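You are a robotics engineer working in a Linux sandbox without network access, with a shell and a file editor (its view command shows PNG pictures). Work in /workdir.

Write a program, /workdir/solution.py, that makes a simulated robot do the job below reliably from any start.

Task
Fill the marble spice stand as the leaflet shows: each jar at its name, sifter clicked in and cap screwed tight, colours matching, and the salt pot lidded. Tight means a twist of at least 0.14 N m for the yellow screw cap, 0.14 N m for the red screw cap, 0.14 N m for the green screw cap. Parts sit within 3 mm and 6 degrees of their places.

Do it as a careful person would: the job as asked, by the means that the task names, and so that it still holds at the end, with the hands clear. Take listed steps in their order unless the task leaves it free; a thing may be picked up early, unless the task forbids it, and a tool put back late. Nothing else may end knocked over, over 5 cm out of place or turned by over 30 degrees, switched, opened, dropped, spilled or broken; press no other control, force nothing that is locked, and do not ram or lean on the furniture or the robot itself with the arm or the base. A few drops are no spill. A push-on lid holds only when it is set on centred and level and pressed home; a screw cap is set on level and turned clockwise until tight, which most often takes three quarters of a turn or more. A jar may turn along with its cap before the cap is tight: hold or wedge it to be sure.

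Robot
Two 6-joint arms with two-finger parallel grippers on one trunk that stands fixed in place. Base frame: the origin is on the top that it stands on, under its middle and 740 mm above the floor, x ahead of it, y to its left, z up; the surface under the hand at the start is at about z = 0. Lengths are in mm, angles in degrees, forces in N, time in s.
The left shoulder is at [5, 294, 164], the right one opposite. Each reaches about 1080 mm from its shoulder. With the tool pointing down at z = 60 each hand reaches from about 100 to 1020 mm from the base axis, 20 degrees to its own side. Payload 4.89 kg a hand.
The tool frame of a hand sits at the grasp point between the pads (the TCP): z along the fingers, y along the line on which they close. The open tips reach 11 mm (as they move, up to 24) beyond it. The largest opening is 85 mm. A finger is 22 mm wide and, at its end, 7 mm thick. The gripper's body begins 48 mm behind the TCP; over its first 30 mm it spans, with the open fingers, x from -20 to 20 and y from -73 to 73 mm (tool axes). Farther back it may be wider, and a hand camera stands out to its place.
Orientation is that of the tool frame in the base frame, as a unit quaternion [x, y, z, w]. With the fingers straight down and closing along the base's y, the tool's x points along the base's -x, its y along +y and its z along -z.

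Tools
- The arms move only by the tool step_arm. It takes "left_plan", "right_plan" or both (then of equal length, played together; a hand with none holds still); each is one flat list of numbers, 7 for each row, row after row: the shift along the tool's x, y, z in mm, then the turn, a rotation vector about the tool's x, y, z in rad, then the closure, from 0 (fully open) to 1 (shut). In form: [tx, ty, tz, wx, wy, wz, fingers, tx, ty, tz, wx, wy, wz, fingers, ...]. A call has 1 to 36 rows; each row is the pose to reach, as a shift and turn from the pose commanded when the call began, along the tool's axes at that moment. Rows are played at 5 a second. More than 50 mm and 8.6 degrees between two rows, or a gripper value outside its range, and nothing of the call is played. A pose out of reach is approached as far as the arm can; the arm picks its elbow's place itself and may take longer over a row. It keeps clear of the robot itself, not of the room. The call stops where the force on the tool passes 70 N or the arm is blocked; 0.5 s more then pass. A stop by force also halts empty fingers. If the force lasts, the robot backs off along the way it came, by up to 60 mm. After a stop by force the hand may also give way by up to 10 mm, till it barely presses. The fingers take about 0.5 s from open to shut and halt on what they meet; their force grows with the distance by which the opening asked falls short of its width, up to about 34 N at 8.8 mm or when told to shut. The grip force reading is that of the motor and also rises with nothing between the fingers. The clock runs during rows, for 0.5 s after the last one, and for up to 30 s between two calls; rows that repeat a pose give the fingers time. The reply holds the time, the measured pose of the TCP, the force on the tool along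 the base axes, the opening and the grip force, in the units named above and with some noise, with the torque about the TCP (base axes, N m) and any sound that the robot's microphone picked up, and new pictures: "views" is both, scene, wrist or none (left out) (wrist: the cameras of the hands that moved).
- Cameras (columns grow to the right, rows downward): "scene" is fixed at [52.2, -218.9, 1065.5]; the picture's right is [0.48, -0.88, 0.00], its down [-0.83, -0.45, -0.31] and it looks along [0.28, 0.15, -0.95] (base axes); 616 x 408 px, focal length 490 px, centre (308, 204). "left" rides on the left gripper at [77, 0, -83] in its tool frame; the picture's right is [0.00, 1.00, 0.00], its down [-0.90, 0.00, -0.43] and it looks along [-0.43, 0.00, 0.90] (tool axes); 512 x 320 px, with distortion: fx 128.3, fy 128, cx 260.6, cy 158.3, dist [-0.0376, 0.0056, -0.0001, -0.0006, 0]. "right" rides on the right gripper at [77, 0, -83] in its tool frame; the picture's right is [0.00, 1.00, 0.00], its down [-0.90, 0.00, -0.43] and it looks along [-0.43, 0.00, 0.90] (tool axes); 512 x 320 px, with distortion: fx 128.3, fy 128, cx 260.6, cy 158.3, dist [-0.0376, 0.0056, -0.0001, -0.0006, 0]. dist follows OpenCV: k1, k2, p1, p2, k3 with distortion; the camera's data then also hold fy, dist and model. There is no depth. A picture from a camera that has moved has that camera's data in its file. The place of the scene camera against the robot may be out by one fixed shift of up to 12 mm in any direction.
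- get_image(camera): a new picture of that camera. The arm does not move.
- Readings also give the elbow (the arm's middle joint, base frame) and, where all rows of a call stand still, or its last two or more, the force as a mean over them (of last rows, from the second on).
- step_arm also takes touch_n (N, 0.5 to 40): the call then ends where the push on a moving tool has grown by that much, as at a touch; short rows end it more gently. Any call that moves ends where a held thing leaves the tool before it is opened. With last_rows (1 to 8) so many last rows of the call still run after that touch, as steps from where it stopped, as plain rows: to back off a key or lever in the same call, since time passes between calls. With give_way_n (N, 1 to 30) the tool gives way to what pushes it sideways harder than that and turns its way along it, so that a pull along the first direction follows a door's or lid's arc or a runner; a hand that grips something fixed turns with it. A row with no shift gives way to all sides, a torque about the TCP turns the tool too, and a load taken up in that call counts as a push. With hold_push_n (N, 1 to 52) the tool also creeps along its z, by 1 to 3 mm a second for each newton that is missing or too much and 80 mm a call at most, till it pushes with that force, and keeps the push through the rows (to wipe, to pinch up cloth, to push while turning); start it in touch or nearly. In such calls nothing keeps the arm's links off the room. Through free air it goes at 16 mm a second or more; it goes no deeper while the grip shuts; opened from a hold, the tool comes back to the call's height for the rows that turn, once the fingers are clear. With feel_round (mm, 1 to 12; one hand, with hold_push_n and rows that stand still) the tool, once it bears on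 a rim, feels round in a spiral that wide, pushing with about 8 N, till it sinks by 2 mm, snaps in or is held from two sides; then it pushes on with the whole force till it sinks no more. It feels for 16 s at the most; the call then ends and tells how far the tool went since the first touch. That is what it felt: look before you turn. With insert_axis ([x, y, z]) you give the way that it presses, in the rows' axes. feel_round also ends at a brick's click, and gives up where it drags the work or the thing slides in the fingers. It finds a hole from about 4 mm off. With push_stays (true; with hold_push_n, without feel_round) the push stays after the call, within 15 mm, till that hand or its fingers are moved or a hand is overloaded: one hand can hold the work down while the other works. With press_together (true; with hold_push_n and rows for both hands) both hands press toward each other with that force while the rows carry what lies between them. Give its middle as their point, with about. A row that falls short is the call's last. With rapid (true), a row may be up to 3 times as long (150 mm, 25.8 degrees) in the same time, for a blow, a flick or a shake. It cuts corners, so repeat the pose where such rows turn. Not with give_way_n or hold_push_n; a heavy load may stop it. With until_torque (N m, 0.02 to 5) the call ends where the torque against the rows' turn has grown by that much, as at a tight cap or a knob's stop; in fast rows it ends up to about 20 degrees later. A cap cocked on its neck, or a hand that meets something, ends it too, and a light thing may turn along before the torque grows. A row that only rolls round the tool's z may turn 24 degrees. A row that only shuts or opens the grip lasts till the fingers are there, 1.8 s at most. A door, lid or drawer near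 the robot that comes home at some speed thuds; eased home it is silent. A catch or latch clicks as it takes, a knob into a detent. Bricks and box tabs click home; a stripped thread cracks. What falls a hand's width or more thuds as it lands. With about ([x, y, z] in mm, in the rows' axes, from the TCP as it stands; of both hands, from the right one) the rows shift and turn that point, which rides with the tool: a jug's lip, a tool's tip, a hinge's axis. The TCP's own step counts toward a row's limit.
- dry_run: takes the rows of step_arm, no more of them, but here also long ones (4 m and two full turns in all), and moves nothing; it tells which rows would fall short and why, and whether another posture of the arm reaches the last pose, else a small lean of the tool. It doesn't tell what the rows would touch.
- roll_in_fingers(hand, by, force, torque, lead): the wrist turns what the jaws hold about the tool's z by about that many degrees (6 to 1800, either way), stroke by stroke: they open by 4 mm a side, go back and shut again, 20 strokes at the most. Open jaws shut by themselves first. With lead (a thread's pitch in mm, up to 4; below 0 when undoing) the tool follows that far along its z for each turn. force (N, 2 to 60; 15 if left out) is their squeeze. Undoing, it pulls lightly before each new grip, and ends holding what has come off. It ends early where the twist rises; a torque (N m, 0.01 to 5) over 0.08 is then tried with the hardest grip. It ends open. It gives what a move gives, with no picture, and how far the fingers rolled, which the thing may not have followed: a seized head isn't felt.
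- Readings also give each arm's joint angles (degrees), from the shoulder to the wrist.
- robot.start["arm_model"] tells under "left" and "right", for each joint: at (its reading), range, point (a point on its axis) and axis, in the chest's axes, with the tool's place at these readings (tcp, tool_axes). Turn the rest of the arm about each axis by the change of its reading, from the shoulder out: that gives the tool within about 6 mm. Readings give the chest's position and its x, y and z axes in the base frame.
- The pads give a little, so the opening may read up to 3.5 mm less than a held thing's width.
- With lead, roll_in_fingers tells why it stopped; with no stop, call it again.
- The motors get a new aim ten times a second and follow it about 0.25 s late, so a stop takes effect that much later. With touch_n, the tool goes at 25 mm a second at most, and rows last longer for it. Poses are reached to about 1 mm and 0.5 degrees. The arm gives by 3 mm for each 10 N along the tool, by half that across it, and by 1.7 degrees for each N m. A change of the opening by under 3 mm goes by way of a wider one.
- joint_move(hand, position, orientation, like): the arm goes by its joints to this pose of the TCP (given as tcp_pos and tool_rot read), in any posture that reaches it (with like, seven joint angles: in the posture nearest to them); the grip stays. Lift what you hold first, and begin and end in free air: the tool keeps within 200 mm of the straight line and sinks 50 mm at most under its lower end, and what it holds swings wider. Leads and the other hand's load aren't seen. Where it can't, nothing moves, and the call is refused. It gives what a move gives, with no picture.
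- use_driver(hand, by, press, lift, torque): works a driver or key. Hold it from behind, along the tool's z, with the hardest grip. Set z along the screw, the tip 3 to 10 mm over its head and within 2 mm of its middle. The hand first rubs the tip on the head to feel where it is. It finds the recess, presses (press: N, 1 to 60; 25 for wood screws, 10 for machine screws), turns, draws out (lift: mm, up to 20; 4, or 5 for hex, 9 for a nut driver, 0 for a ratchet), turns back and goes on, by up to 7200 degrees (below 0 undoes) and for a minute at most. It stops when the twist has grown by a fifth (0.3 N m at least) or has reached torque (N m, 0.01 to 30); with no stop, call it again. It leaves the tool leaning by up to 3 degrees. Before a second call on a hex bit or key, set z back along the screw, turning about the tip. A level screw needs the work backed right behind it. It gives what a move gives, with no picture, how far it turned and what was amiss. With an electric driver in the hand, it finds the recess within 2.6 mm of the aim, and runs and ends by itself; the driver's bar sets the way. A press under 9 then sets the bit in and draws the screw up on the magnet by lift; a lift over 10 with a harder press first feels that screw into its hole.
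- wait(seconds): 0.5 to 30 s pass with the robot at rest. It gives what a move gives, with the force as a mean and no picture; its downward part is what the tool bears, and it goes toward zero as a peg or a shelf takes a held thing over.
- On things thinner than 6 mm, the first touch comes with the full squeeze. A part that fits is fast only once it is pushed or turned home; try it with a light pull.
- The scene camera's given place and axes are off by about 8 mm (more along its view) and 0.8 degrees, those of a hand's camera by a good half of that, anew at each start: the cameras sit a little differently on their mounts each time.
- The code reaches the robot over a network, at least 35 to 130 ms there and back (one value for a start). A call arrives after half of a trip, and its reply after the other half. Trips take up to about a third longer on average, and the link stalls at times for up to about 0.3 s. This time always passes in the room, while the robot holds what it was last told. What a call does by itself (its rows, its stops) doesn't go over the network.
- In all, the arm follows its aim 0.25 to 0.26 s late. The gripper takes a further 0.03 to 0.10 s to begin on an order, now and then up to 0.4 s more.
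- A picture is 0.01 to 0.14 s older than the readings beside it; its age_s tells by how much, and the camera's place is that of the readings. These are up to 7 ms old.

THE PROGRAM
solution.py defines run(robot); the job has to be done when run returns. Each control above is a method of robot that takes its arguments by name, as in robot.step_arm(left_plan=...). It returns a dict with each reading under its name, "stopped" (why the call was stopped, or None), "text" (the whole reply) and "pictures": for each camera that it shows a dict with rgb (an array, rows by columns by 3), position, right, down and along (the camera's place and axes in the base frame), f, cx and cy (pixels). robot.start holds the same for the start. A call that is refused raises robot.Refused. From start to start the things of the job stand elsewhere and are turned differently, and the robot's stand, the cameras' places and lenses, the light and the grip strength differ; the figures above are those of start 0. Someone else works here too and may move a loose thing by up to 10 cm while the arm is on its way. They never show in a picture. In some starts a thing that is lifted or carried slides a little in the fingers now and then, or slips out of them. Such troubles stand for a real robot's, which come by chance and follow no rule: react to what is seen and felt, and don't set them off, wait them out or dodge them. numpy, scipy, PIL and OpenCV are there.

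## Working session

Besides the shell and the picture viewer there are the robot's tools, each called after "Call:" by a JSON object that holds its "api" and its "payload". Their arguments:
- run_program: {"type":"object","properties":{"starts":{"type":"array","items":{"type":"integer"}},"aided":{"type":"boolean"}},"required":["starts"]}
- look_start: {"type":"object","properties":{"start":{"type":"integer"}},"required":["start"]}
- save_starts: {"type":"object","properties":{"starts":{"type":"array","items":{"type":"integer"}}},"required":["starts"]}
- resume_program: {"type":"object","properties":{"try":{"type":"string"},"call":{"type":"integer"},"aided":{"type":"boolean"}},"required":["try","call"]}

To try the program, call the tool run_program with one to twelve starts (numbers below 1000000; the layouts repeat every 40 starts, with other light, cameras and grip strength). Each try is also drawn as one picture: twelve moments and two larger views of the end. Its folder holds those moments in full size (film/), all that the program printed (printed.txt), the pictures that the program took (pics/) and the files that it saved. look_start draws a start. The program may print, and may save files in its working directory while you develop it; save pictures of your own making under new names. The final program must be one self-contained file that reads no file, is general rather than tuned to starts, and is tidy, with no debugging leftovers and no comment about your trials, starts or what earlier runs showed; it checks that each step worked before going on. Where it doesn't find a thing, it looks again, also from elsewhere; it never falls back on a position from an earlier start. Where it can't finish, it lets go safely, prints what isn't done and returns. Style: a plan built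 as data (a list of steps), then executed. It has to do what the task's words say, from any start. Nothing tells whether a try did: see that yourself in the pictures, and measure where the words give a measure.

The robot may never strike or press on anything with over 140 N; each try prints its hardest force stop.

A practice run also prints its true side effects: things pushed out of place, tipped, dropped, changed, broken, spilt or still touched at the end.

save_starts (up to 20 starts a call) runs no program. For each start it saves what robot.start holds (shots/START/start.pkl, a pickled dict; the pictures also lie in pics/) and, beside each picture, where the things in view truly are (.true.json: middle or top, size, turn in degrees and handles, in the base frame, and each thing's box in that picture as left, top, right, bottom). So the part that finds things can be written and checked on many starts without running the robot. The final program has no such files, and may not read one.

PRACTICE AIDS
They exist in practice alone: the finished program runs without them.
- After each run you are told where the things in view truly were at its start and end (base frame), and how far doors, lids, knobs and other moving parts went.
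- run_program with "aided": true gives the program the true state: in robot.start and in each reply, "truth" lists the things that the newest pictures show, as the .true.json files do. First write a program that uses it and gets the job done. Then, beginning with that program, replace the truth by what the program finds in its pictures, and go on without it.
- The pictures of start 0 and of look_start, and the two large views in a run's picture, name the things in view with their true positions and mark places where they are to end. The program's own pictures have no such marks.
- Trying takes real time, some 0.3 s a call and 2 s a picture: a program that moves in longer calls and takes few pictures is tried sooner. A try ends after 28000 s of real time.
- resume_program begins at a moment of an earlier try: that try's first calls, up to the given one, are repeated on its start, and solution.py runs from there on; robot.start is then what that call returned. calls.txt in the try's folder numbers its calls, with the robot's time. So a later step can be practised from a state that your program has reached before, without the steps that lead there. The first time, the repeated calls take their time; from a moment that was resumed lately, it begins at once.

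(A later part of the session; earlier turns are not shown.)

Call:
{"api": "run_program", "payload": {"starts": [423,424,425,426,427,428,429,430,431,432,433,434], "aided": true}}

```text
start 423: the program ran to its end; ended at 867 s after 459 calls; force stops 0; side effects: none; picture: runs/037_start423/film.png
truly, at the start (base frame, mm): marble spice stand middle [354.0, -81.0, 20.0], turned 146.0 degrees; square turmeric jar middle [264.0, 203.0, 52.0], turned -27.0 degrees; square paprika jar middle [496.0, 189.0, 44.0], turned 119.0 degrees; square parsley jar middle [181.0, 367.0, 44.0], turned 136.0 degrees; salt pot middle [418.0, 130.0, 36.0], turned 11.0 degrees; salt pot lid middle [447.0, -434.0, 22.0], turned 57.0 degrees; yellow sifter middle [276.0, -375.0, 13.0], turned 87.0 degrees; yellow screw cap middle [350.0, -523.0, 10.0], turned -63.0 degrees; red sifter middle [225.0, -441.0, 11.0], turned 99.0 degrees; red screw cap middle [382.0, -317.0, 18.0], turned 10.0 degrees; green sifter middle [305.0, -238.0, 5.0], turned -101.0 degrees; green screw cap middle [354.0, -378.0, 18.0], turned 87.0 degrees; spice stand leaflet middle [625.0, -103.0, 133.0], turned -89.0 degrees; grey cap board middle [354.0, -378.0, 4.0], turned -93.0 degrees; whiting steak middle [592.0, 359.0, 17.0], turned -84.0 degrees; whiting steak middle [648.0, 362.0, 17.0], turned 98.0 degrees
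truly, at the end (base frame, mm): marble spice stand middle [354.0, -81.0, 20.0], turned 146.0 degrees; square turmeric jar middle [448.0, -144.0, 58.0], turned -34.0 degrees; square paprika jar middle [385.0, -102.0, 58.0], turned 146.0 degrees; square parsley jar middle [323.0, -61.0, 58.0], turned 145.0 degrees; salt pot middle [259.0, -19.0, 42.0], turned -11.0 degrees; salt pot lid middle [259.0, -19.0, 75.0], turned 158.0 degrees; yellow screw cap middle [448.0, -144.0, 100.0], turned -130.0 degrees; red screw cap middle [385.0, -102.0, 100.0], turned 163.0 degrees; green screw cap middle [323.0, -61.0, 100.0], turned -59.0 degrees; grey cap board middle [354.0, -378.0, 4.0], turned -93.0 degrees; whiting steak middle [592.0, 424.0, 17.0], turned 95.0 degrees; whiting steak middle [592.0, 359.0, 17.0], turned -84.0 degrees; whiting steak middle [591.0, 483.0, 17.0], turned -102.0 degrees; whiting dish middle [620.0, 422.0, 6.0], turned -90.0 degrees; whiting steak middle [647.0, 421.0, 17.0], turned -98.0 degrees; whiting steak middle [648.0, 362.0, 17.0], turned 98.0 degrees
red cap: the red cap is not where it was
The spice stand is filled.

start 424: the program ran to its end; ended at 1010 s after 530 calls; force stops 0; side effects: none; picture: runs/037_start424/film.png
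truly, at the start (base frame, mm): marble spice stand middle [229.0, 55.0, 20.0], turned 175.0 degrees; square turmeric jar middle [233.0, 334.0, 52.0], turned 86.0 degrees; square paprika jar middle [434.0, 416.0, 44.0], turned 58.0 degrees; square parsley jar middle [224.0, 416.0, 52.0], turned -153.0 degrees; salt pot middle [399.0, 189.0, 28.0], turned 153.0 degrees; salt pot lid middle [396.0, -169.0, 22.0], turned 51.0 degrees; yellow sifter middle [8.0, -100.0, 5.0], turned -84.0 degrees; yellow screw cap middle [225.0, -235.0, 18.0], turned -86.0 degrees; red sifter middle [181.0, -296.0, 12.0], turned -146.0 degrees; red screw cap middle [281.0, -55.0, 10.0], turned -11.0 degrees; green sifter middle [193.0, -46.0, 5.0], turned 119.0 degrees; green screw cap middle [304.0, -215.0, 18.0], turned 90.0 degrees; spice stand leaflet middle [575.0, 79.0, 133.0], turned -89.0 degrees; whiting steak middle [542.0, 509.0, 17.0], turned -84.0 degrees; whiting steak middle [542.0, 573.0, 17.0], turned 95.0 degrees; whiting steak middle [541.0, 633.0, 17.0], turned -102.0 degrees
truly, at the end (base frame, mm): marble spice stand middle [229.0, 55.0, 20.0], turned 175.0 degrees; square turmeric jar middle [341.0, 46.0, 58.0], turned -4.0 degrees; square paprika jar middle [266.0, 52.0, 58.0], turned 85.0 degrees; square parsley jar middle [192.0, 59.0, 58.0], turned 85.0 degrees; salt pot middle [118.0, 66.0, 42.0], turned 37.0 degrees; salt pot lid middle [117.0, 65.0, 75.0], turned 54.0 degrees; yellow screw cap middle [341.0, 46.0, 100.0], turned 95.0 degrees; red screw cap middle [266.0, 52.0, 100.0], turned 175.0 degrees; green screw cap middle [192.0, 59.0, 100.0], turned -57.0 degrees; whiting steak middle [542.0, 509.0, 17.0], turned -84.0 degrees; whiting steak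 middle [598.0, 511.0, 17.0], turned 98.0 degrees; whiting steak middle [542.0, 573.0, 17.0], turned 95.0 degrees; beige jar board middle [269.0, 359.0, 4.0], turned -75.0 degrees; whiting dish middle [570.0, 572.0, 6.0], turned -90.0 degrees; grey cap board middle [304.0, -215.0, 4.0], turned -90.0 degrees; spice stand leaflet middle [575.0, 79.0, 133.0], turned -89.0 degrees
yellow sifter: the yellow sifter has left the fingers
yellow sifter: there is no clear way for the right hand
there is no clear way for the right hand
there is no clear way for the right hand
The spice stand is filled.

start 425: the program ran to its end; ended at 906 s after 470 calls; force stops 0; side effects: none; picture: runs/037_start425/film.png
truly, at the start (base frame, mm): marble spice stand middle [308.0, 28.0, 20.0], turned -90.0 degrees; square turmeric jar middle [208.0, 254.0, 52.0], turned 178.0 degrees; square paprika jar middle [376.0, 395.0, 52.0], turned 47.0 degrees; square parsley jar middle [244.0, 401.0, 52.0], turned -58.0 degrees; salt pot middle [414.0, 264.0, 36.0], turned 1.0 degrees; salt pot lid middle [427.0, -278.0, 19.0], turned -85.0 degrees; yellow sifter middle [219.0, -287.0, 13.0], turned 92.0 degrees; yellow screw cap middle [408.0, -391.0, 15.0], turned -179.0 degrees; red sifter middle [228.0, -350.0, 13.0], turned -162.0 degrees; red screw cap middle [314.0, -180.0, 18.0], turned 79.0 degrees; green sifter middle [216.0, -217.0, 13.0], turned 92.0 degrees; green screw cap middle [297.0, -284.0, 18.0], turned 92.0 degrees; spice stand leaflet middle [566.0, 47.0, 133.0], turned -94.0 degrees; grey cap board middle [297.0, -284.0, 4.0], turned -88.0 degrees; whiting steak middle [598.0, 462.0, 17.0], turned 98.0 degrees; whiting steak middle [542.0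, 459.0, 17.0], turned -84.0 degrees
truly, at the end (base frame, mm): marble spice stand middle [308.0, 28.0, 20.0], turned -90.0 degrees; square turmeric jar middle [308.0, 141.0, 58.0], turned 179.0 degrees; square paprika jar middle [308.0, 66.0, 58.0], turned -1.0 degrees; square parsley jar middle [308.0, -9.0, 58.0], turned 179.0 degrees; salt pot middle [307.0, -84.0, 42.0], turned -30.0 degrees; salt pot lid middle [307.0, -83.0, 75.0], turned -58.0 degrees; yellow screw cap middle [308.0, 141.0, 100.0], turned 73.0 degrees; red screw cap middle [308.0, 66.0, 100.0], turned -105.0 degrees; green screw cap middle [308.0, -9.0, 100.0], turned -59.0 degrees; whiting steak middle [542.0, 459.0, 17.0], turned -84.0 degrees; whiting steak middle [542.0, 524.0, 17.0], turned 95.0 degrees; whiting steak middle [598.0, 462.0, 17.0], turned 98.0 degrees; beige jar board middle [318.0, 309.0, 4.0], turned -93.0 degrees; whiting steak middle [597.0, 521.0, 17.0], turned -98.0 degrees; whiting dish middle [570.0, 522.0, 6.0], turned -90.0 degrees; whiting steak middle [541.0, 583.0, 17.0], turned -102.0 degrees
The spice stand is filled.

start 426: the program ran to its end; ended at 981 s after 530 calls; force stops 0; side effects: none; picture: runs/037_start426/film.png
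truly, at the start (base frame, mm): marble spice stand middle [343.0, -35.0, 20.0], turned -173.0 degrees; square turmeric jar middle [295.0, 202.0, 52.0], turned 112.0 degrees; square paprika jar middle [501.0, 384.0, 22.0], turned -179.0 degrees; square parsley jar middle [133.0, 303.0, 44.0], turned 131.0 degrees; salt pot middle [439.0, 262.0, 36.0], turned -108.0 degrees; salt pot lid middle [526.0, -326.0, 14.0], turned -4.0 degrees; yellow sifter middle [264.0, -265.0, 13.0], turned 70.0 degrees; yellow screw cap middle [340.0, -453.0, 16.0], turned -60.0 degrees; red sifter middle [193.0, -358.0, 13.0], turned 15.0 degrees; red screw cap middle [332.0, -260.0, 18.0], turned 79.0 degrees; green sifter middle [272.0, -173.0, 5.0], turned 152.0 degrees; green screw cap middle [319.0, -328.0, 18.0], turned 79.0 degrees; spice stand leaflet middle [622.0, -36.0, 133.0], turned -92.0 degrees; beige jar board middle [357.0, 255.0, 4.0], turned -67.0 degrees
truly, at the end (base frame, mm): marble spice stand middle [343.0, -35.0, 20.0], turned -173.0 degrees; square turmeric jar middle [455.0, -20.0, 58.0], turned 96.0 degrees; square paprika jar middle [380.0, -30.0, 58.0], turned 7.0 degrees; square parsley jar middle [306.0, -40.0, 58.0], turned 95.0 degrees; salt pot middle [232.0, -49.0, 42.0], turned -104.0 degrees; salt pot lid middle [233.0, -48.0, 75.0], turned 98.0 degrees; yellow screw cap middle [455.0, -20.0, 100.0], turned 94.0 degrees; red screw cap middle [380.0, -30.0, 100.0], turned -83.0 degrees; green screw cap middle [306.0, -40.0, 100.0], turned -80.0 degrees; whiting steak middle [592.0, 409.0, 17.0], turned -84.0 degrees; whiting steak middle [592.0, 473.0, 17.0], turned 95.0 degrees; grey cap board middle [319.0, -328.0, 4.0], turned -101.0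 degrees; whiting steak middle [591.0, 533.0, 17.0], turned -102.0 degrees; beige jar board middle [357.0, 255.0, 4.0], turned -67.0 degrees; whiting dish middle [620.0, 472.0, 6.0], turned -90.0 degrees; whiting steak middle [648.0, 411.0, 17.0], turned 98.0 degrees
salt pot lid: the salt pot lid does not go onto its seat
The spice stand is filled.

start 427: the program ran to its end; ended at 767 s after 408 calls; force stops 0; side effects: none; picture: runs/037_start427/film.png
truly, at the start (base frame, mm): marble spice stand middle [355.0, 11.0, 20.0], turned 145.0 degrees; square turmeric jar middle [304.0, 233.0, 52.0], turned 13.0 degrees; square paprika jar middle [386.0, 409.0, 44.0], turned 59.0 degrees; square parsley jar middle [298.0, 309.0, 52.0], turned 180.0 degrees; salt pot middle [373.0, 236.0, 36.0], turned -79.0 degrees; salt pot lid middle [443.0, -314.0, 22.0], turned 90.0 degrees; yellow sifter middle [269.0, -253.0, 13.0], turned -86.0 degrees; yellow screw cap middle [366.0, -384.0, 18.0], turned 90.0 degrees; red sifter middle [154.0, -362.0, 5.0], turned -43.0 degrees; red screw cap middle [344.0, -226.0, 18.0], turned -76.0 degrees; green sifter middle [291.0, -152.0, 5.0], turned 140.0 degrees; green screw cap middle [365.0, -314.0, 18.0], turned 90.0 degrees; grey cap board middle [365.0, -314.0, 4.0], turned -90.0 degrees; spice stand leaflet middle [624.0, -19.0, 133.0], turned -89.0 degrees; whiting steak middle [592.0, 409.0, 17.0], turned -84.0 degrees; whiting steak middle [648.0, 412.0, 17.0], turned 98.0 degrees
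truly, at the end (base frame, mm): marble spice stand middle [355.0, 11.0, 20.0], turned 145.0 degrees; square turmeric jar middle [446.0, -55.0, 58.0], turned -37.0 degrees; square paprika jar middle [386.0, -11.0, 58.0], turned 53.0 degrees; square parsley jar middle [324.0, 32.0, 58.0], turned -126.0 degrees; salt pot middle [263.0, 77.0, 42.0], turned -114.0 degrees; salt pot lid middle [263.0, 78.0, 75.0], turned 170.0 degrees; yellow screw cap middle [446.0, -55.0, 100.0], turned -95.0 degrees; red screw cap middle [386.0, -11.0, 100.0], turned 115.0 degrees; green screw cap middle [324.0, 32.0, 100.0], turned -48.0 degrees; whiting steak middle [592.0, 409.0, 17.0], turned -84.0 degrees; grey cap board middle [365.0, -314.0, 4.0], turned -90.0 degrees; whiting steak middle [592.0, 474.0, 17.0], turned 95.0 degrees; whiting steak middle [591.0, 533.0, 17.0], turned -102.0 degrees; whiting dish middle [620.0, 472.0, 6.0], turned -90.0 degrees; whiting steak middle [648.0, 412.0, 17.0], turned 98.0 degrees; beige jar board middle [340.0, 252.0, 4.0], turned -90.0 degrees
The spice stand is filled.

start 428: the program ran to its end; ended at 851 s after 453 calls; force stops 0; side effects: none; picture: runs/037_start428/film.png
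truly, at the start (base frame, mm): marble spice stand middle [263.0, -64.0, 20.0], turned 37.0 degrees; square turmeric jar middle [250.0, 159.0, 52.0], turned 52.0 degrees; square paprika jar middle [487.0, 278.0, 44.0], turned -11.0 degrees; square parsley jar middle [293.0, 290.0, 52.0], turned 154.0 degrees; salt pot middle [354.0, 156.0, 36.0], turned 14.0 degrees; salt pot lid middle [471.0, -357.0, 22.0], turned 48.0 degrees; yellow sifter middle [257.0, -390.0, 13.0], turned -136.0 degrees; yellow screw cap middle [365.0, -495.0, 18.0], turned 15.0 degrees; red sifter middle [296.0, -512.0, 11.0], turned -48.0 degrees; red screw cap middle [355.0, -319.0, 18.0], turned 96.0 degrees; green sifter middle [180.0, -242.0, 5.0], turned 148.0 degrees; green screw cap middle [362.0, -389.0, 18.0], turned 96.0 degrees; spice stand leaflet middle [620.0, -60.0, 133.0], turned -90.0 degrees; grey cap board middle [362.0, -389.0, 4.0], turned -84.0 degrees; beige jar board middle [332.0, 206.0, 4.0], turned -92.0 degrees; whiting steak middle [592.0, 359.0, 17.0], turned -84.0 degrees
truly, at the end (base frame, mm): marble spice stand middle [263.0, -64.0, 20.0], turned 37.0 degrees; square turmeric jar middle [173.0, -131.0, 58.0], turned 36.0 degrees; square paprika jar middle [233.0, -86.0, 58.0], turned -145.0 degrees; square parsley jar middle [293.0, -42.0, 58.0], turned 126.0 degrees; salt pot middle [355.0, 3.0, 42.0], turned -59.0 degrees; salt pot lid middle [355.0, 2.0, 75.0], turned 87.0 degrees; yellow screw cap middle [173.0, -131.0, 100.0], turned -80.0 degrees; red screw cap middle [233.0, -86.0, 100.0], turned -35.0 degrees; green screw cap middle [293.0, -42.0, 100.0], turned -102.0 degrees; grey cap board middle [362.0, -389.0, 4.0], turned -84.0 degrees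; whiting steak middle [592.0, 424.0, 17.0], turned 95.0 degrees; whiting steak middle [591.0, 483.0, 17.0], turned -102.0 degrees; whiting steak middle [592.0, 359.0, 17.0], turned -84.0 degrees; whiting dish middle [620.0, 422.0, 6.0], turned -90.0 degrees; whiting steak middle [647.0, 421.0, 17.0], turned -98.0 degrees; whiting steak middle [648.0, 362.0, 17.0], turned 98.0 degrees
The spice stand is filled.

start 429: the program ran to its end; ended at 816 s after 448 calls; force stops 0; side effects: none; picture: runs/037_start429/film.png
truly, at the start (base frame, mm): marble spice stand middle [255.0, -28.0, 20.0], turned 179.0 degrees; square turmeric jar middle [224.0, 216.0, 52.0], turned -132.0 degrees; square paprika jar middle [347.0, 277.0, 52.0], turned -17.0 degrees; square parsley jar middle [222.0, 352.0, 52.0], turned 54.0 degrees; salt pot middle [354.0, 208.0, 36.0], turned 86.0 degrees; salt pot lid middle [435.0, -290.0, 22.0], turned -25.0 degrees; yellow screw cap middle [340.0, -361.0, 18.0], turned 151.0 degrees; red sifter middle [244.0, -366.0, 13.0], turned -6.0 degrees; red screw cap middle [330.0, -171.0, 18.0], turned -104.0 degrees; green sifter middle [223.0, -215.0, 13.0], turned -46.0 degrees; green screw cap middle [339.0, -267.0, 18.0], turned 89.0 degrees; spice stand leaflet middle [599.0, 3.0, 133.0], turned -94.0 degrees; grey cap board middle [339.0, -267.0, 4.0], turned -91.0 degrees; beige jar board middle [328.0, 299.0, 4.0], turned -86.0 degrees; whiting steak middle [592.0, 459.0, 17.0], turned -84.0 degrees; whiting steak middle [648.0, 462.0, 17.0], turned 98.0 degrees
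truly, at the end (base frame, mm): marble spice stand middle [255.0, -28.0, 20.0], turned 179.0 degrees; square turmeric jar middle [367.0, -30.0, 58.0], turned 179.0 degrees; square paprika jar middle [292.0, -29.0, 58.0], turned 89.0 degrees; square parsley jar middle [217.0, -28.0, 58.0], turned -3.0 degrees; salt pot middle [142.0, -26.0, 42.0], turned 89.0 degrees; salt pot lid middle [143.0, -27.0, 75.0], turned -5.0 degrees; yellow screw cap middle [367.0, -30.0, 100.0], turned -2.0 degrees; red screw cap middle [292.0, -29.0, 100.0], turned 93.0 degrees; green screw cap middle [217.0, -28.0, 100.0], turned -45.0 degrees; whiting steak middle [592.0, 459.0, 17.0], turned -84.0 degrees; beige jar board middle [328.0, 299.0, 4.0], turned -86.0 degrees; whiting steak middle [592.0, 524.0, 17.0], turned 95.0 degrees; grey cap board middle [339.0, -267.0, 4.0], turned -91.0 degrees; whiting steak middle [648.0, 462.0, 17.0], turned 98.0 degrees; whiting steak middle [591.0, 583.0, 17.0], turned -102.0 degrees; whiting dish middle [620.0, 522.0, 6.0], turned -90.0 degrees
The spice stand is filled.

start 430: the program ran to its end; ended at 829 s after 453 calls; force stops 0; side effects: none; picture: runs/037_start430/film.png
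truly, at the start (base frame, mm): marble spice stand middle [377.0, 32.0, 20.0], turned 130.0 degrees; square turmeric jar middle [266.0, 228.0, 52.0], turned -169.0 degrees; square paprika jar middle [372.0, 417.0, 52.0], turned -144.0 degrees; square parsley jar middle [191.0, 423.0, 44.0], turned 113.0 degrees; salt pot middle [466.0, 335.0, 32.0], turned 46.0 degrees; salt pot lid middle [417.0, -291.0, 22.0], turned -57.0 degrees; yellow sifter middle [229.0, -297.0, 13.0], turned -75.0 degrees; yellow screw cap middle [326.0, -358.0, 18.0], turned -140.0 degrees; red screw cap middle [350.0, -190.0, 18.0], turned -28.0 degrees; green sifter middle [167.0, -172.0, 5.0], turned -71.0 degrees; green screw cap middle [349.0, -287.0, 18.0], turned 86.0 degrees; spice stand leaflet middle [620.0, 22.0, 133.0], turned -90.0 degrees; grey cap board middle [349.0, -287.0, 4.0], turned -94.0 degrees; beige jar board middle [333.0, 325.0, 4.0], turned -71.0 degrees; whiting steak middle [592.0, 459.0, 17.0], turned -84.0 degrees; whiting steak middle [648.0, 461.0, 17.0], turned 98.0 degrees
truly, at the end (base frame, mm): marble spice stand middle [377.0, 32.0, 20.0], turned 130.0 degrees; square turmeric jar middle [449.0, -54.0, 58.0], turned -141.0 degrees; square paprika jar middle [402.0, 3.0, 58.0], turned 131.0 degrees; square parsley jar middle [353.0, 61.0, 58.0], turned 39.0 degrees; salt pot middle [304.0, 118.0, 42.0], turned 27.0 degrees; salt pot lid middle [304.0, 119.0, 75.0], turned 8.0 degrees; yellow screw cap middle [449.0, -54.0, 100.0], turned 59.0 degrees; red screw cap middle [402.0, 3.0, 100.0], turned 172.0 degrees; green screw cap middle [353.0, 61.0, 100.0], turned -70.0 degrees; whiting steak middle [592.0, 459.0, 17.0], turned -84.0 degrees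; beige jar board middle [333.0, 325.0, 4.0], turned -71.0 degrees; grey cap board middle [349.0, -287.0, 4.0], turned -94.0 degrees; whiting steak middle [592.0, 523.0, 17.0], turned 95.0 degrees; whiting steak middle [648.0, 461.0, 17.0], turned 98.0 degrees; whiting dish middle [620.0, 522.0, 6.0], turned -90.0 degrees; whiting steak middle [647.0, 521.0, 17.0], turned -98.0 degrees
The spice stand is filled.

start 431: the program ran to its end; ended at 879 s after 473 calls; force stops 0; side effects: none; picture: runs/037_start431/film.png
truly, at the start (base frame, mm): marble spice stand middle [261.0, 47.0, 20.0], turned 29.0 degrees; square turmeric jar middle [285.0, 257.0, 52.0], turned -86.0 degrees; square paprika jar middle [410.0, 448.0, 44.0], turned -73.0 degrees; square parsley jar middle [233.0, 344.0, 52.0], turned 50.0 degrees; salt pot middle [527.0, 285.0, 28.0], turned -122.0 degrees; salt pot lid middle [431.0, -284.0, 22.0], turned 93.0 degrees; yellow sifter middle [112.0, -200.0, 5.0], turned 95.0 degrees; yellow screw cap middle [339.0, -406.0, 16.0], turned 62.0 degrees; red sifter middle [258.0, -380.0, 13.0], turned -95.0 degrees; red screw cap middle [337.0, -219.0, 18.0], turned -173.0 degrees; green sifter middle [271.0, -223.0, 13.0], turned 93.0 degrees; green screw cap middle [353.0, -289.0, 18.0], turned 93.0 degrees; grey cap board middle [353.0, -289.0, 4.0], turned -87.0 degrees; whiting steak middle [592.0, 459.0, 17.0], turned -84.0 degrees; whiting steak middle [648.0, 461.0, 17.0], turned 98.0 degrees; spice stand leaflet middle [625.0, 12.0, 133.0], turned -91.0 degrees
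truly, at the end (base frame, mm): marble spice stand middle [261.0, 47.0, 20.0], turned 29.0 degrees; square turmeric jar middle [163.0, -8.0, 58.0], turned -150.0 degrees; square paprika jar middle [228.0, 29.0, 58.0], turned 119.0 degrees; square parsley jar middle [294.0, 65.0, 58.0], turned -62.0 degrees; salt pot middle [361.0, 101.0, 42.0], turned -101.0 degrees; salt pot lid middle [361.0, 102.0, 75.0], turned 134.0 degrees; yellow screw cap middle [163.0, -8.0, 100.0], turned -114.0 degrees; red screw cap middle [228.0, 29.0, 100.0], turned 52.0 degrees; green screw cap middle [294.0, 65.0, 100.0], turned -86.0 degrees; whiting steak middle [592.0, 459.0, 17.0], turned -84.0 degrees; beige jar board middle [340.0, 302.0, 4.0], turned -90.0 degrees; grey cap board middle [353.0, -289.0, 4.0], turned -87.0 degrees; whiting steak middle [592.0, 523.0, 17.0], turned 95.0 degrees; whiting steak middle [648.0, 461.0, 17.0], turned 98.0 degrees; whiting steak middle [591.0, 583.0, 17.0], turned -102.0 degrees; whiting dish middle [620.0, 522.0, 6.0], turned -90.0 degrees
yellow sifter: the yellow sifter is not where it was
The spice stand is filled.

start 432: the program ran to its end; ended at 771 s after 421 calls; force stops 0; side effects: none; picture: runs/037_start432/film.png
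truly, at the start (base frame, mm): marble spice stand middle [277.0, -44.0, 20.0], turned 165.0 degrees; square turmeric jar middle [241.0, 116.0, 52.0], turned -62.0 degrees; square paprika jar middle [318.0, 371.0, 44.0], turned -156.0 degrees; square parsley jar middle [187.0, 230.0, 44.0], turned -17.0 degrees; salt pot middle [363.0, 195.0, 36.0], turned 157.0 degrees; salt pot lid middle [466.0, -357.0, 22.0], turned -133.0 degrees; yellow sifter middle [69.0, -288.0, 5.0], turned 25.0 degrees; yellow screw cap middle [346.0, -473.0, 18.0], turned 65.0 degrees; red sifter middle [276.0, -398.0, 13.0], turned -136.0 degrees; red screw cap middle [372.0, -299.0, 18.0], turned 86.0 degrees; green sifter middle [310.0, -274.0, 13.0], turned 59.0 degrees; green screw cap middle [367.0, -369.0, 18.0], turned 86.0 degrees; spice stand leaflet middle [630.0, -55.0, 133.0], turned -91.0 degrees; grey cap board middle [367.0, -369.0, 4.0], turned -94.0 degrees; beige jar board middle [340.0, 202.0, 4.0], turned -90.0 degrees; whiting steak middle [592.0, 359.0, 17.0], turned -84.0 degrees
truly, at the end (base frame, mm): marble spice stand middle [277.0, -44.0, 20.0], turned 165.0 degrees; square turmeric jar middle [385.0, -74.0, 58.0], turned -14.0 degrees; square paprika jar middle [313.0, -55.0, 58.0], turned 164.0 degrees; square parsley jar middle [240.0, -35.0, 58.0], turned -16.0 degrees; salt pot middle [168.0, -14.0, 42.0], turned 142.0 degrees; salt pot lid middle [168.0, -15.0, 75.0], turned -18.0 degrees; yellow screw cap middle [385.0, -74.0, 100.0], turned -53.0 degrees; red screw cap middle [313.0, -55.0, 100.0], turned -54.0 degrees; green screw cap middle [240.0, -35.0, 100.0], turned -84.0 degrees; grey cap board middle [367.0, -369.0, 4.0], turned -94.0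 degrees; whiting steak middle [592.0, 424.0, 17.0], turned 95.0 degrees; whiting steak middle [592.0, 359.0, 17.0], turned -84.0 degrees; whiting steak middle [591.0, 483.0, 17.0], turned -102.0 degrees; whiting dish middle [620.0, 422.0, 6.0], turned -90.0 degrees; whiting steak middle [647.0, 421.0, 17.0], turned -98.0 degrees; whiting steak middle [648.0, 362.0, 17.0], turned 98.0 degrees
The spice stand is filled.

start 433: the program ran to its end; ended at 907 s after 501 calls; force stops 0; side effects: none; picture: runs/037_start433/film.png
truly, at the start (base frame, mm): marble spice stand middle [266.0, -52.0, 20.0], turned -166.0 degrees; square paprika jar middle [364.0, 277.0, 52.0], turned 161.0 degrees; salt pot middle [393.0, 138.0, 36.0], turned 95.0 degrees; salt pot lid middle [462.0, -353.0, 22.0], turned 121.0 degrees; yellow sifter middle [280.0, -394.0, 13.0], turned -92.0 degrees; yellow screw cap middle [398.0, -482.0, 16.0], turned -127.0 degrees; red sifter middle [239.0, -461.0, 13.0], turned -52.0 degrees; red screw cap middle [316.0, -291.0, 18.0], turned -155.0 degrees; green sifter middle [171.0, -298.0, 5.0], turned -81.0 degrees; green screw cap middle [351.0, -369.0, 18.0], turned 94.0 degrees; spice stand leaflet middle [627.0, -84.0, 133.0], turned -88.0 degrees; grey cap board middle [351.0, -369.0, 4.0], turned -86.0 degrees
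truly, at the end (base frame, mm): marble spice stand middle [266.0, -52.0, 20.0], turned -166.0 degrees; square turmeric jar middle [375.0, -24.0, 58.0], turned -75.0 degrees; square paprika jar middle [302.0, -43.0, 58.0], turned -166.0 degrees; square parsley jar middle [230.0, -61.0, 58.0], turned 105.0 degrees; salt pot middle [157.0, -79.0, 42.0], turned -5.0 degrees; salt pot lid middle [157.0, -79.0, 75.0], turned 177.0 degrees; yellow screw cap middle [375.0, -24.0, 100.0], turned -110.0 degrees; red screw cap middle [302.0, -43.0, 100.0], turned 57.0 degrees; green screw cap middle [230.0, -61.0, 100.0], turned -38.0 degrees; grey cap board middle [351.0, -369.0, 4.0], turned -86.0 degrees; whiting steak middle [592.0, 423.0, 17.0], turned 95.0 degrees; whiting steak middle [592.0, 359.0, 17.0], turned -84.0 degrees; whiting steak middle [591.0, 483.0, 17.0], turned -102.0 degrees; whiting dish middle [620.0, 422.0, 6.0], turned -90.0 degrees; whiting steak middle [647.0, 421.0, 17.0], turned -98.0 degrees; whiting steak middle [648.0, 361.0, 17.0], turned 98.0 degrees
The spice stand is filled.

start 434: the program ran to its end; ended at 938 s after 513 calls; force stops 0; side effects: none; picture: runs/037_start434/film.png
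truly, at the start (base frame, mm): marble spice stand middle [228.0, 97.0, 20.0], turned 141.0 degrees; square turmeric jar middle [243.0, 332.0, 52.0], turned -112.0 degrees; square paprika jar middle [401.0, 517.0, 44.0], turned -171.0 degrees; square parsley jar middle [270.0, 429.0, 52.0], turned 155.0 degrees; salt pot middle [369.0, 334.0, 36.0], turned -91.0 degrees; salt pot lid middle [391.0, -202.0, 22.0], turned -147.0 degrees; yellow sifter middle [172.0, -197.0, 13.0], turned -155.0 degrees; yellow screw cap middle [218.0, -301.0, 18.0], turned -44.0 degrees; red screw cap middle [298.0, -155.0, 18.0], turned 82.0 degrees; green sifter middle [221.0, -145.0, 13.0], turned 82.0 degrees; green screw cap middle [294.0, -294.0, 18.0], turned -9.0 degrees; whiting steak middle [598.0, 511.0, 17.0], turned 98.0 degrees; whiting steak middle [542.0, 509.0, 17.0], turned -84.0 degrees; whiting steak middle [597.0, 571.0, 17.0], turned -98.0 degrees; whiting steak middle [542.0, 573.0, 17.0], turned 95.0 degrees; whiting dish middle [570.0, 572.0, 6.0], turned -90.0 degrees
truly, at the end (base frame, mm): marble spice stand middle [228.0, 97.0, 20.0], turned 141.0 degrees; square turmeric jar middle [316.0, 27.0, 58.0], turned -38.0 degrees; square paprika jar middle [257.0, 74.0, 58.0], turned 141.0 degrees; square parsley jar middle [198.0, 121.0, 58.0], turned 142.0 degrees; salt pot middle [139.0, 168.0, 42.0], turned 145.0 degrees; salt pot lid middle [138.0, 168.0, 75.0], turned -81.0 degrees; yellow screw cap middle [316.0, 27.0, 100.0], turned -175.0 degrees; red screw cap middle [257.0, 74.0, 100.0], turned -84.0 degrees; green screw cap middle [198.0, 121.0, 100.0], turned -129.0 degrees; whiting steak middle [542.0, 509.0, 17.0], turned -84.0 degrees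; beige jar board middle [290.0, 352.0, 4.0], turned -90.0 degrees; whiting steak middle [598.0, 511.0, 17.0], turned 98.0 degrees; whiting steak middle [542.0, 573.0, 17.0], turned 95.0 degrees; whiting dish middle [570.0, 572.0, 6.0], turned -90.0 degrees; whiting steak middle [541.0, 633.0, 17.0], turned -102.0 degrees; grey cap board middle [289.0, -225.0, 4.0], turned -98.0 degrees
salt pot: the salt pot is not where it was
The spice stand is filled.
```

```bash
cd /workdir && grep -H "LEANT\|TROUBLE" runs/037_*/log.txt | head -30
```

```text
runs/037_start423/log.txt: 666.0 #358     TROUBLE in take : the red cap is not where it was l [530.1 201.2 299. ] F [ 0.1  0.  -0.2] w 52.1 r [ 381.8 -316.9   64.9] F [-0.5 -0.6  0.6] w 68.9
runs/037_start424/log.txt: 415.3 #247   TROUBLE in set_on : the yellow sifter has left the fingers l [530.9 200.6 599.7] F [-0.8  0.  -0.1] w 52.0 r [  6.3 -99.2 148.3] F [0.6 0.5 0.3] w 19.7
runs/037_start424/log.txt: 484.1 #276     TROUBLE in set_down : there is no clear way for the right hand l [441.1 418.9 298.6] F [-0.1 -0.7 -0.4] w 52.0 r [ -57.1 -124.7  148.6] F [-0.2  0.4 -1.3] w 28.1
runs/037_start424/log.txt: 486.9 #278     TROUBLE in set_down : there is no clear way for the right hand l [441.1 418.9 298.6] F [ 0.   0.  -0.8] w 52.0 r [ -57.1 -123.7  149.8] F [-0.1 -0.4  0.7] w 28.1
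runs/037_start424/log.txt: 490.4 #280     TROUBLE in set_down : there is no clear way for the right hand l [441.1 418.9 298.6] F [-0.5  0.4  0.4] w 52.0 r [ -57.1 -123.6  149.8] F [-0.6  0.3  0.2] w 28.1
runs/037_start426/log.txt: 904.0 #484   TROUBLE in set_on : the salt pot lid does not go onto its seat l [531.7 199.8 301.1] F [-1.5 -0.3  0. ] w 55.9 r [232.3 -50.7 168.8] F [-0.1 -0.3  0.2] w 17.6
runs/037_start431/log.txt: 367.6 #219     TROUBLE in take : the yellow sifter is not where it was l [158.5  52.3 599.6] F [-0.5 -0.2 -0.4] w 55.8 r [ 114.3 -193.3   49.5] F [-1.  -0.2  0.8] w 60.8
runs/037_start434/log.txt: 812.9 #434     TROUBLE in take : the salt pot is not where it was l [369.6 334.3 100. ] F [ 0.1 -0.3 -0.1] w 68.1 r [258.3  75.9 146.3] F [0.8 0.1 0. ] w 0.0
```

```bash
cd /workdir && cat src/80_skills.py
```

```text
# ------------------------------------------------------------------------------- fitting the parts

TIGHT = 0.25            # N m
THREAD_PITCH = 3.0


def look_at_seat(hand, part, yaw):
    """Look straight down on the part's seat, following the stand if it has been moved."""
    room = hand.room
    for _ in range(3):
        seat = apply(room.seat(part), Z * part.height * part.fitted)
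        point = np.r_[seat[:2], max(seat[2] + 10, STAND_TOP)]
        yaw_here = wrapped(yaw - hand.bearing_of(point))
        view = look_at([hand], point, Vantage(yaw_here + 180, 20, CRUISE + 10, yaw_here),
                       ['stand', part, *room.stack(part)])
        if view and track_stand([view], room, room.stand):
            return view
        find_stand(hand)
    raise Trouble('the stand does not show as it should')


def note_play(view, room, vessel):
    """Measure how a jar or pot sits in its pocket; tells whether it shows there."""
    pose, agreed = track_part(view, room, vessel, room.seat(vessel))
    play = room.play[vessel.pocket] + difference(room.seat(vessel), pose)[:3]
    if agreed < 0.35 or np.linalg.norm(play) > 3:
        return False
    room.play[vessel.pocket] = play
    room.place_stand(room.stand)
    return True


def lower_onto_seat(hand):
    """Lower the load till it rests on its seat, feeling round for the way in if it catches."""
    room, part, kind = hand.room, hand.load, hand.load.kind
    check_hold(hand, View(hand))
    for _ in range(3):
        pose = seat_pose(hand, part, hand.grip, hand.hold)
        if pose is None:
            break
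        view = look_at_seat(hand, part, yaw_of(pose))
        check_hold(hand, view)
        if len(room.stack(part)) == 1:
            note_play(view, room, room.stack(part)[0])
        pose = seat_pose(hand, part, hand.grip, hand.hold)
        if pose is None:
            break
        hand.travel(hand.raised(pose, max(CRUISE, kind.seat + kind.lead_in + 15)))
        hover = shifted(pose, Z * (kind.lead_in + 5))
        if not hand.feel(hover):
            hand.settle(hover)
            touched = hand.feel(shifted(pose, Z * -7), 7, shift=3)
            if touched and hand.pose[2, 3] - pose[2, 3] > kind.resting:
                hand.play([hand.pose], hold_push_n=10, feel_round=3)
            if touched and -4 < hand.pose[2, 3] - pose[2, 3] <= kind.resting:
                return
        hand.withdraw()
    raise Trouble(f'the {part.name} does not go onto its seat')


def is_seated(room, part):
    offset = inverse(room.seat(part)) @ part.pose
    x, y, z = offset[:3, 3]
    return np.hypot(x, y) < 3 and abs(z) < part.kind.resting and tilt_of(offset) < 5


def seated_grasp(rig, part):
    """A grasp for a part that rests on its seat already, or None."""
    grip, proud = part.kind.grips[0], part.pose[2, 3] - part.kind.seat
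    for hand in hands_by_nearness(rig, part.middle):
        pose = seat_pose(hand, part, grip, holding(grip, 0))
        if pose is not None:
            pose = shifted(pose, Z * max(proud, 0))
            return Grasp(hand, grip, grip.width + 12, pose, holding(grip, 0))
    return None


def set_on(rig, part):
    """Bring the part onto its seat; gives the hand, which still holds it there.

    A part that leans, lies or is hard to get at is first stood on a free spot.  A sifter or cap
    that is on its jar already is not lifted, since the jar might come along.
    """
    for _ in range(6):
        find(rig, part)
        grasp = part.kind in (SIFTER, CAP) and is_seated(rig.room, part) and seated_grasp(rig, part)
        if grasp:
            take(part, grasp)
            return grasp.hand
        grasp, direct = choose_grasp(rig, part)
        if grasp is None:
            draw_out(rig, part)
            continue
        take(part, grasp)
        grasp.hand.withdraw(standoff(part, grasp.hold))
        if direct:
            lower_onto_seat(grasp.hand)
            return grasp.hand
        set_down(grasp.hand)
    raise Trouble(f'the {part.name} will not stand level')


def press(hand, part, force):
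    """Press on the part with shut fingers; gives how far it then stands proud of its seat."""
    top = apply(hand.room.seat(part), Z * (part.height + tip_reach(0)))
    pose = make_pose(top, pointing_down(yaw_of(hand.pose)))
    hand.slide(shifted(pose, Z * 14))
    hand.set_fingers(0)
    hand.settle(shifted(pose, Z * 14))
    hand.feel(shifted(pose, Z * (-6 - force / 2)), force, shift=2)
    proud = hand.pose[2, 3] - pose[2, 3]
    hand.withdraw()
    return proud


def roll(hand, degrees):
    """Turn the cap between the fingers; tells whether it became tight."""
    reply = hand.rig.call('roll_in_fingers', hand=hand.side, by=degrees, force=25,
                          torque=TIGHT if degrees > 0 else 4 * TIGHT,
                          lead=THREAD_PITCH * np.sign(degrees))
    return 'torque asked for' in str(reply['stopped'])


def stand_in_pocket(rig, part):
    """Stand a jar or the pot in its pocket, and see that it is there."""
    hand = set_on(rig, part)
    release(hand)
    hand.withdraw()
    part.fitted = True
    view = look_at_seat(hand, part, yaw_of(hand.pose))
    if not (note_play(view, rig.room, part) or inspect(rig, part) and is_seated(rig.room, part)):
        raise Trouble(f'the {part.name} does not show in its pocket')


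def click_in(rig, part):
    """Press a sifter into its jar's neck; it must go all the way in and not pop out again."""
    hand = set_on(rig, part)
    release(hand)
    proud = press(hand, part, 15)
    if rig.last_sound().endswith('pop') or abs(proud) > 1.2:
        raise Trouble(f'the {part.name} has not clicked in')


def screw_tight(rig, part):
    """Screw a cap on till the twist is reached, and feel that it has gone all the way down."""
    hand = set_on(rig, part)
    grip_pose = hand.pose
    tight = roll(hand, 900) or roll(hand, 360)
    part.pose, hand.load, hand.opening = rig.room.seat(part), None, hand.width
    proud = press(hand, part, 6)
    if tight and proud > 1.5:
        unscrew(hand, part, grip_pose)
        raise Trouble(f'the {part.name} has jammed on its neck')
    if not tight or proud < -2.5:
        raise Trouble(f'the {part.name} is not tight')


def unscrew(hand, part, pose):
    """Undo a cap; the hand ends holding it if it has come off."""
    hand.set_fingers(hand.grip.width + 16)
    hand.lower(pose)
    roll(hand, -720)
    if abs(hand.width - hand.grip.width) < 3:
        hand.load, hand.opening = part, 0.0
    else:
        hand.opening = hand.width


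def press_home(rig, part):
    """Press the lid onto the pot, and see that it sits down and centred."""
    hand = set_on(rig, part)
    release(hand)
    if abs(press(hand, part, 30)) > 1.5:
        raise Trouble(f'the {part.name} is not home')
    room = rig.room
    view = look_at_seat(hand, part, yaw_of(hand.pose))
    part.pose, agreed = track_part(view, room, part, room.seat(part), room.stack(part))
    offset = apply(inverse(room.stand), part.middle) - X * POCKETS[part.pocket]
    if agreed > GOOD_SUPPORT and np.hypot(*offset[:2]) > 2.3:
        raise Trouble(f'the {part.name} is not centred')


def free_hand(hand, put_away, back):
    """Bring the hand, empty, to cruising height."""
    if hand.load:
        hand.withdraw()
        put_away(hand)
    if hand.opening == 0 and hand.width > 2:
        hand.set_fingers(hand.width + 14)
    if hand.underside(hand.pose) < CRUISE - 5:
        hand.withdraw(back)


def clear_hands(rig):
    """Let go of what is held, on a free spot if it can be done, and take both hands home."""
    for put_away, back in ((set_down, 15), (set_down, 0), (set_down_here, 0)):
        try:
            for hand in rig.hands:
                free_hand(hand, put_away, back)
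            rig.go_home()
            return
        except Trouble as trouble:
            print(trouble)
```

```bash
cd /workdir && cat src/90_plan.py
```

```text
# ------------------------------------------------------------------------------------- the plan

# A step is a panel of the leaflet; the parts of one panel may be fitted in any order.
Step = namedtuple('Step', 'skill parts')

ROUNDS, ATTEMPTS = 2, 3
PLAN = [
    Step(stand_in_pocket, ['turmeric jar', 'paprika jar', 'parsley jar']),
    Step(click_in, ['yellow sifter', 'red sifter', 'green sifter']),
    Step(screw_tight, ['yellow cap', 'red cap', 'green cap']),
    Step(stand_in_pocket, ['salt pot']),
    Step(press_home, ['salt pot lid']),
]


def attempt(rig, skill, part):
    """Try once to fit the part; if that goes wrong, say why and free the hands."""
    try:
        skill(rig, part)
        part.fitted, part.pose = True, rig.room.seat(part)
    except Trouble as trouble:
        part.fitted = False
        print(f'{part.name}: {trouble}')
        clear_hands(rig)


def carry_out(rig, step):
    """Fit the step's parts, beginning with those that are most in the way of an arm."""
    def elbow_room(part):
        return 0 if part.pose is None else min(hand.distance_to(part.middle) for hand in rig.hands)

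    parts = sorted((rig.room.parts[name] for name in step.parts), key=elbow_room)
    for _ in range(ROUNDS):
        for part, _ in itertools.product(parts, range(ATTEMPTS)):
            if not part.fitted:
                attempt(rig, step.skill, part)
        if all(part.fitted for part in parts):
            return
        place_furniture(survey(rig, MIDDLE + SIDES), rig.room)
    raise Trouble('the later steps cannot be taken')


def run(robot):
    """Do the job, and tell what is left undone."""
    rig = Rig(robot)
    try:
        get_bearings(rig)
        for step in PLAN:
            carry_out(rig, step)
    except Trouble as trouble:
        print(trouble)
    clear_hands(rig)
    undone = [part.name for part in rig.room.parts.values() if not part.fitted]
    print(f'Not done: {", ".join(undone)}' if undone else 'The spice stand is filled.')
```

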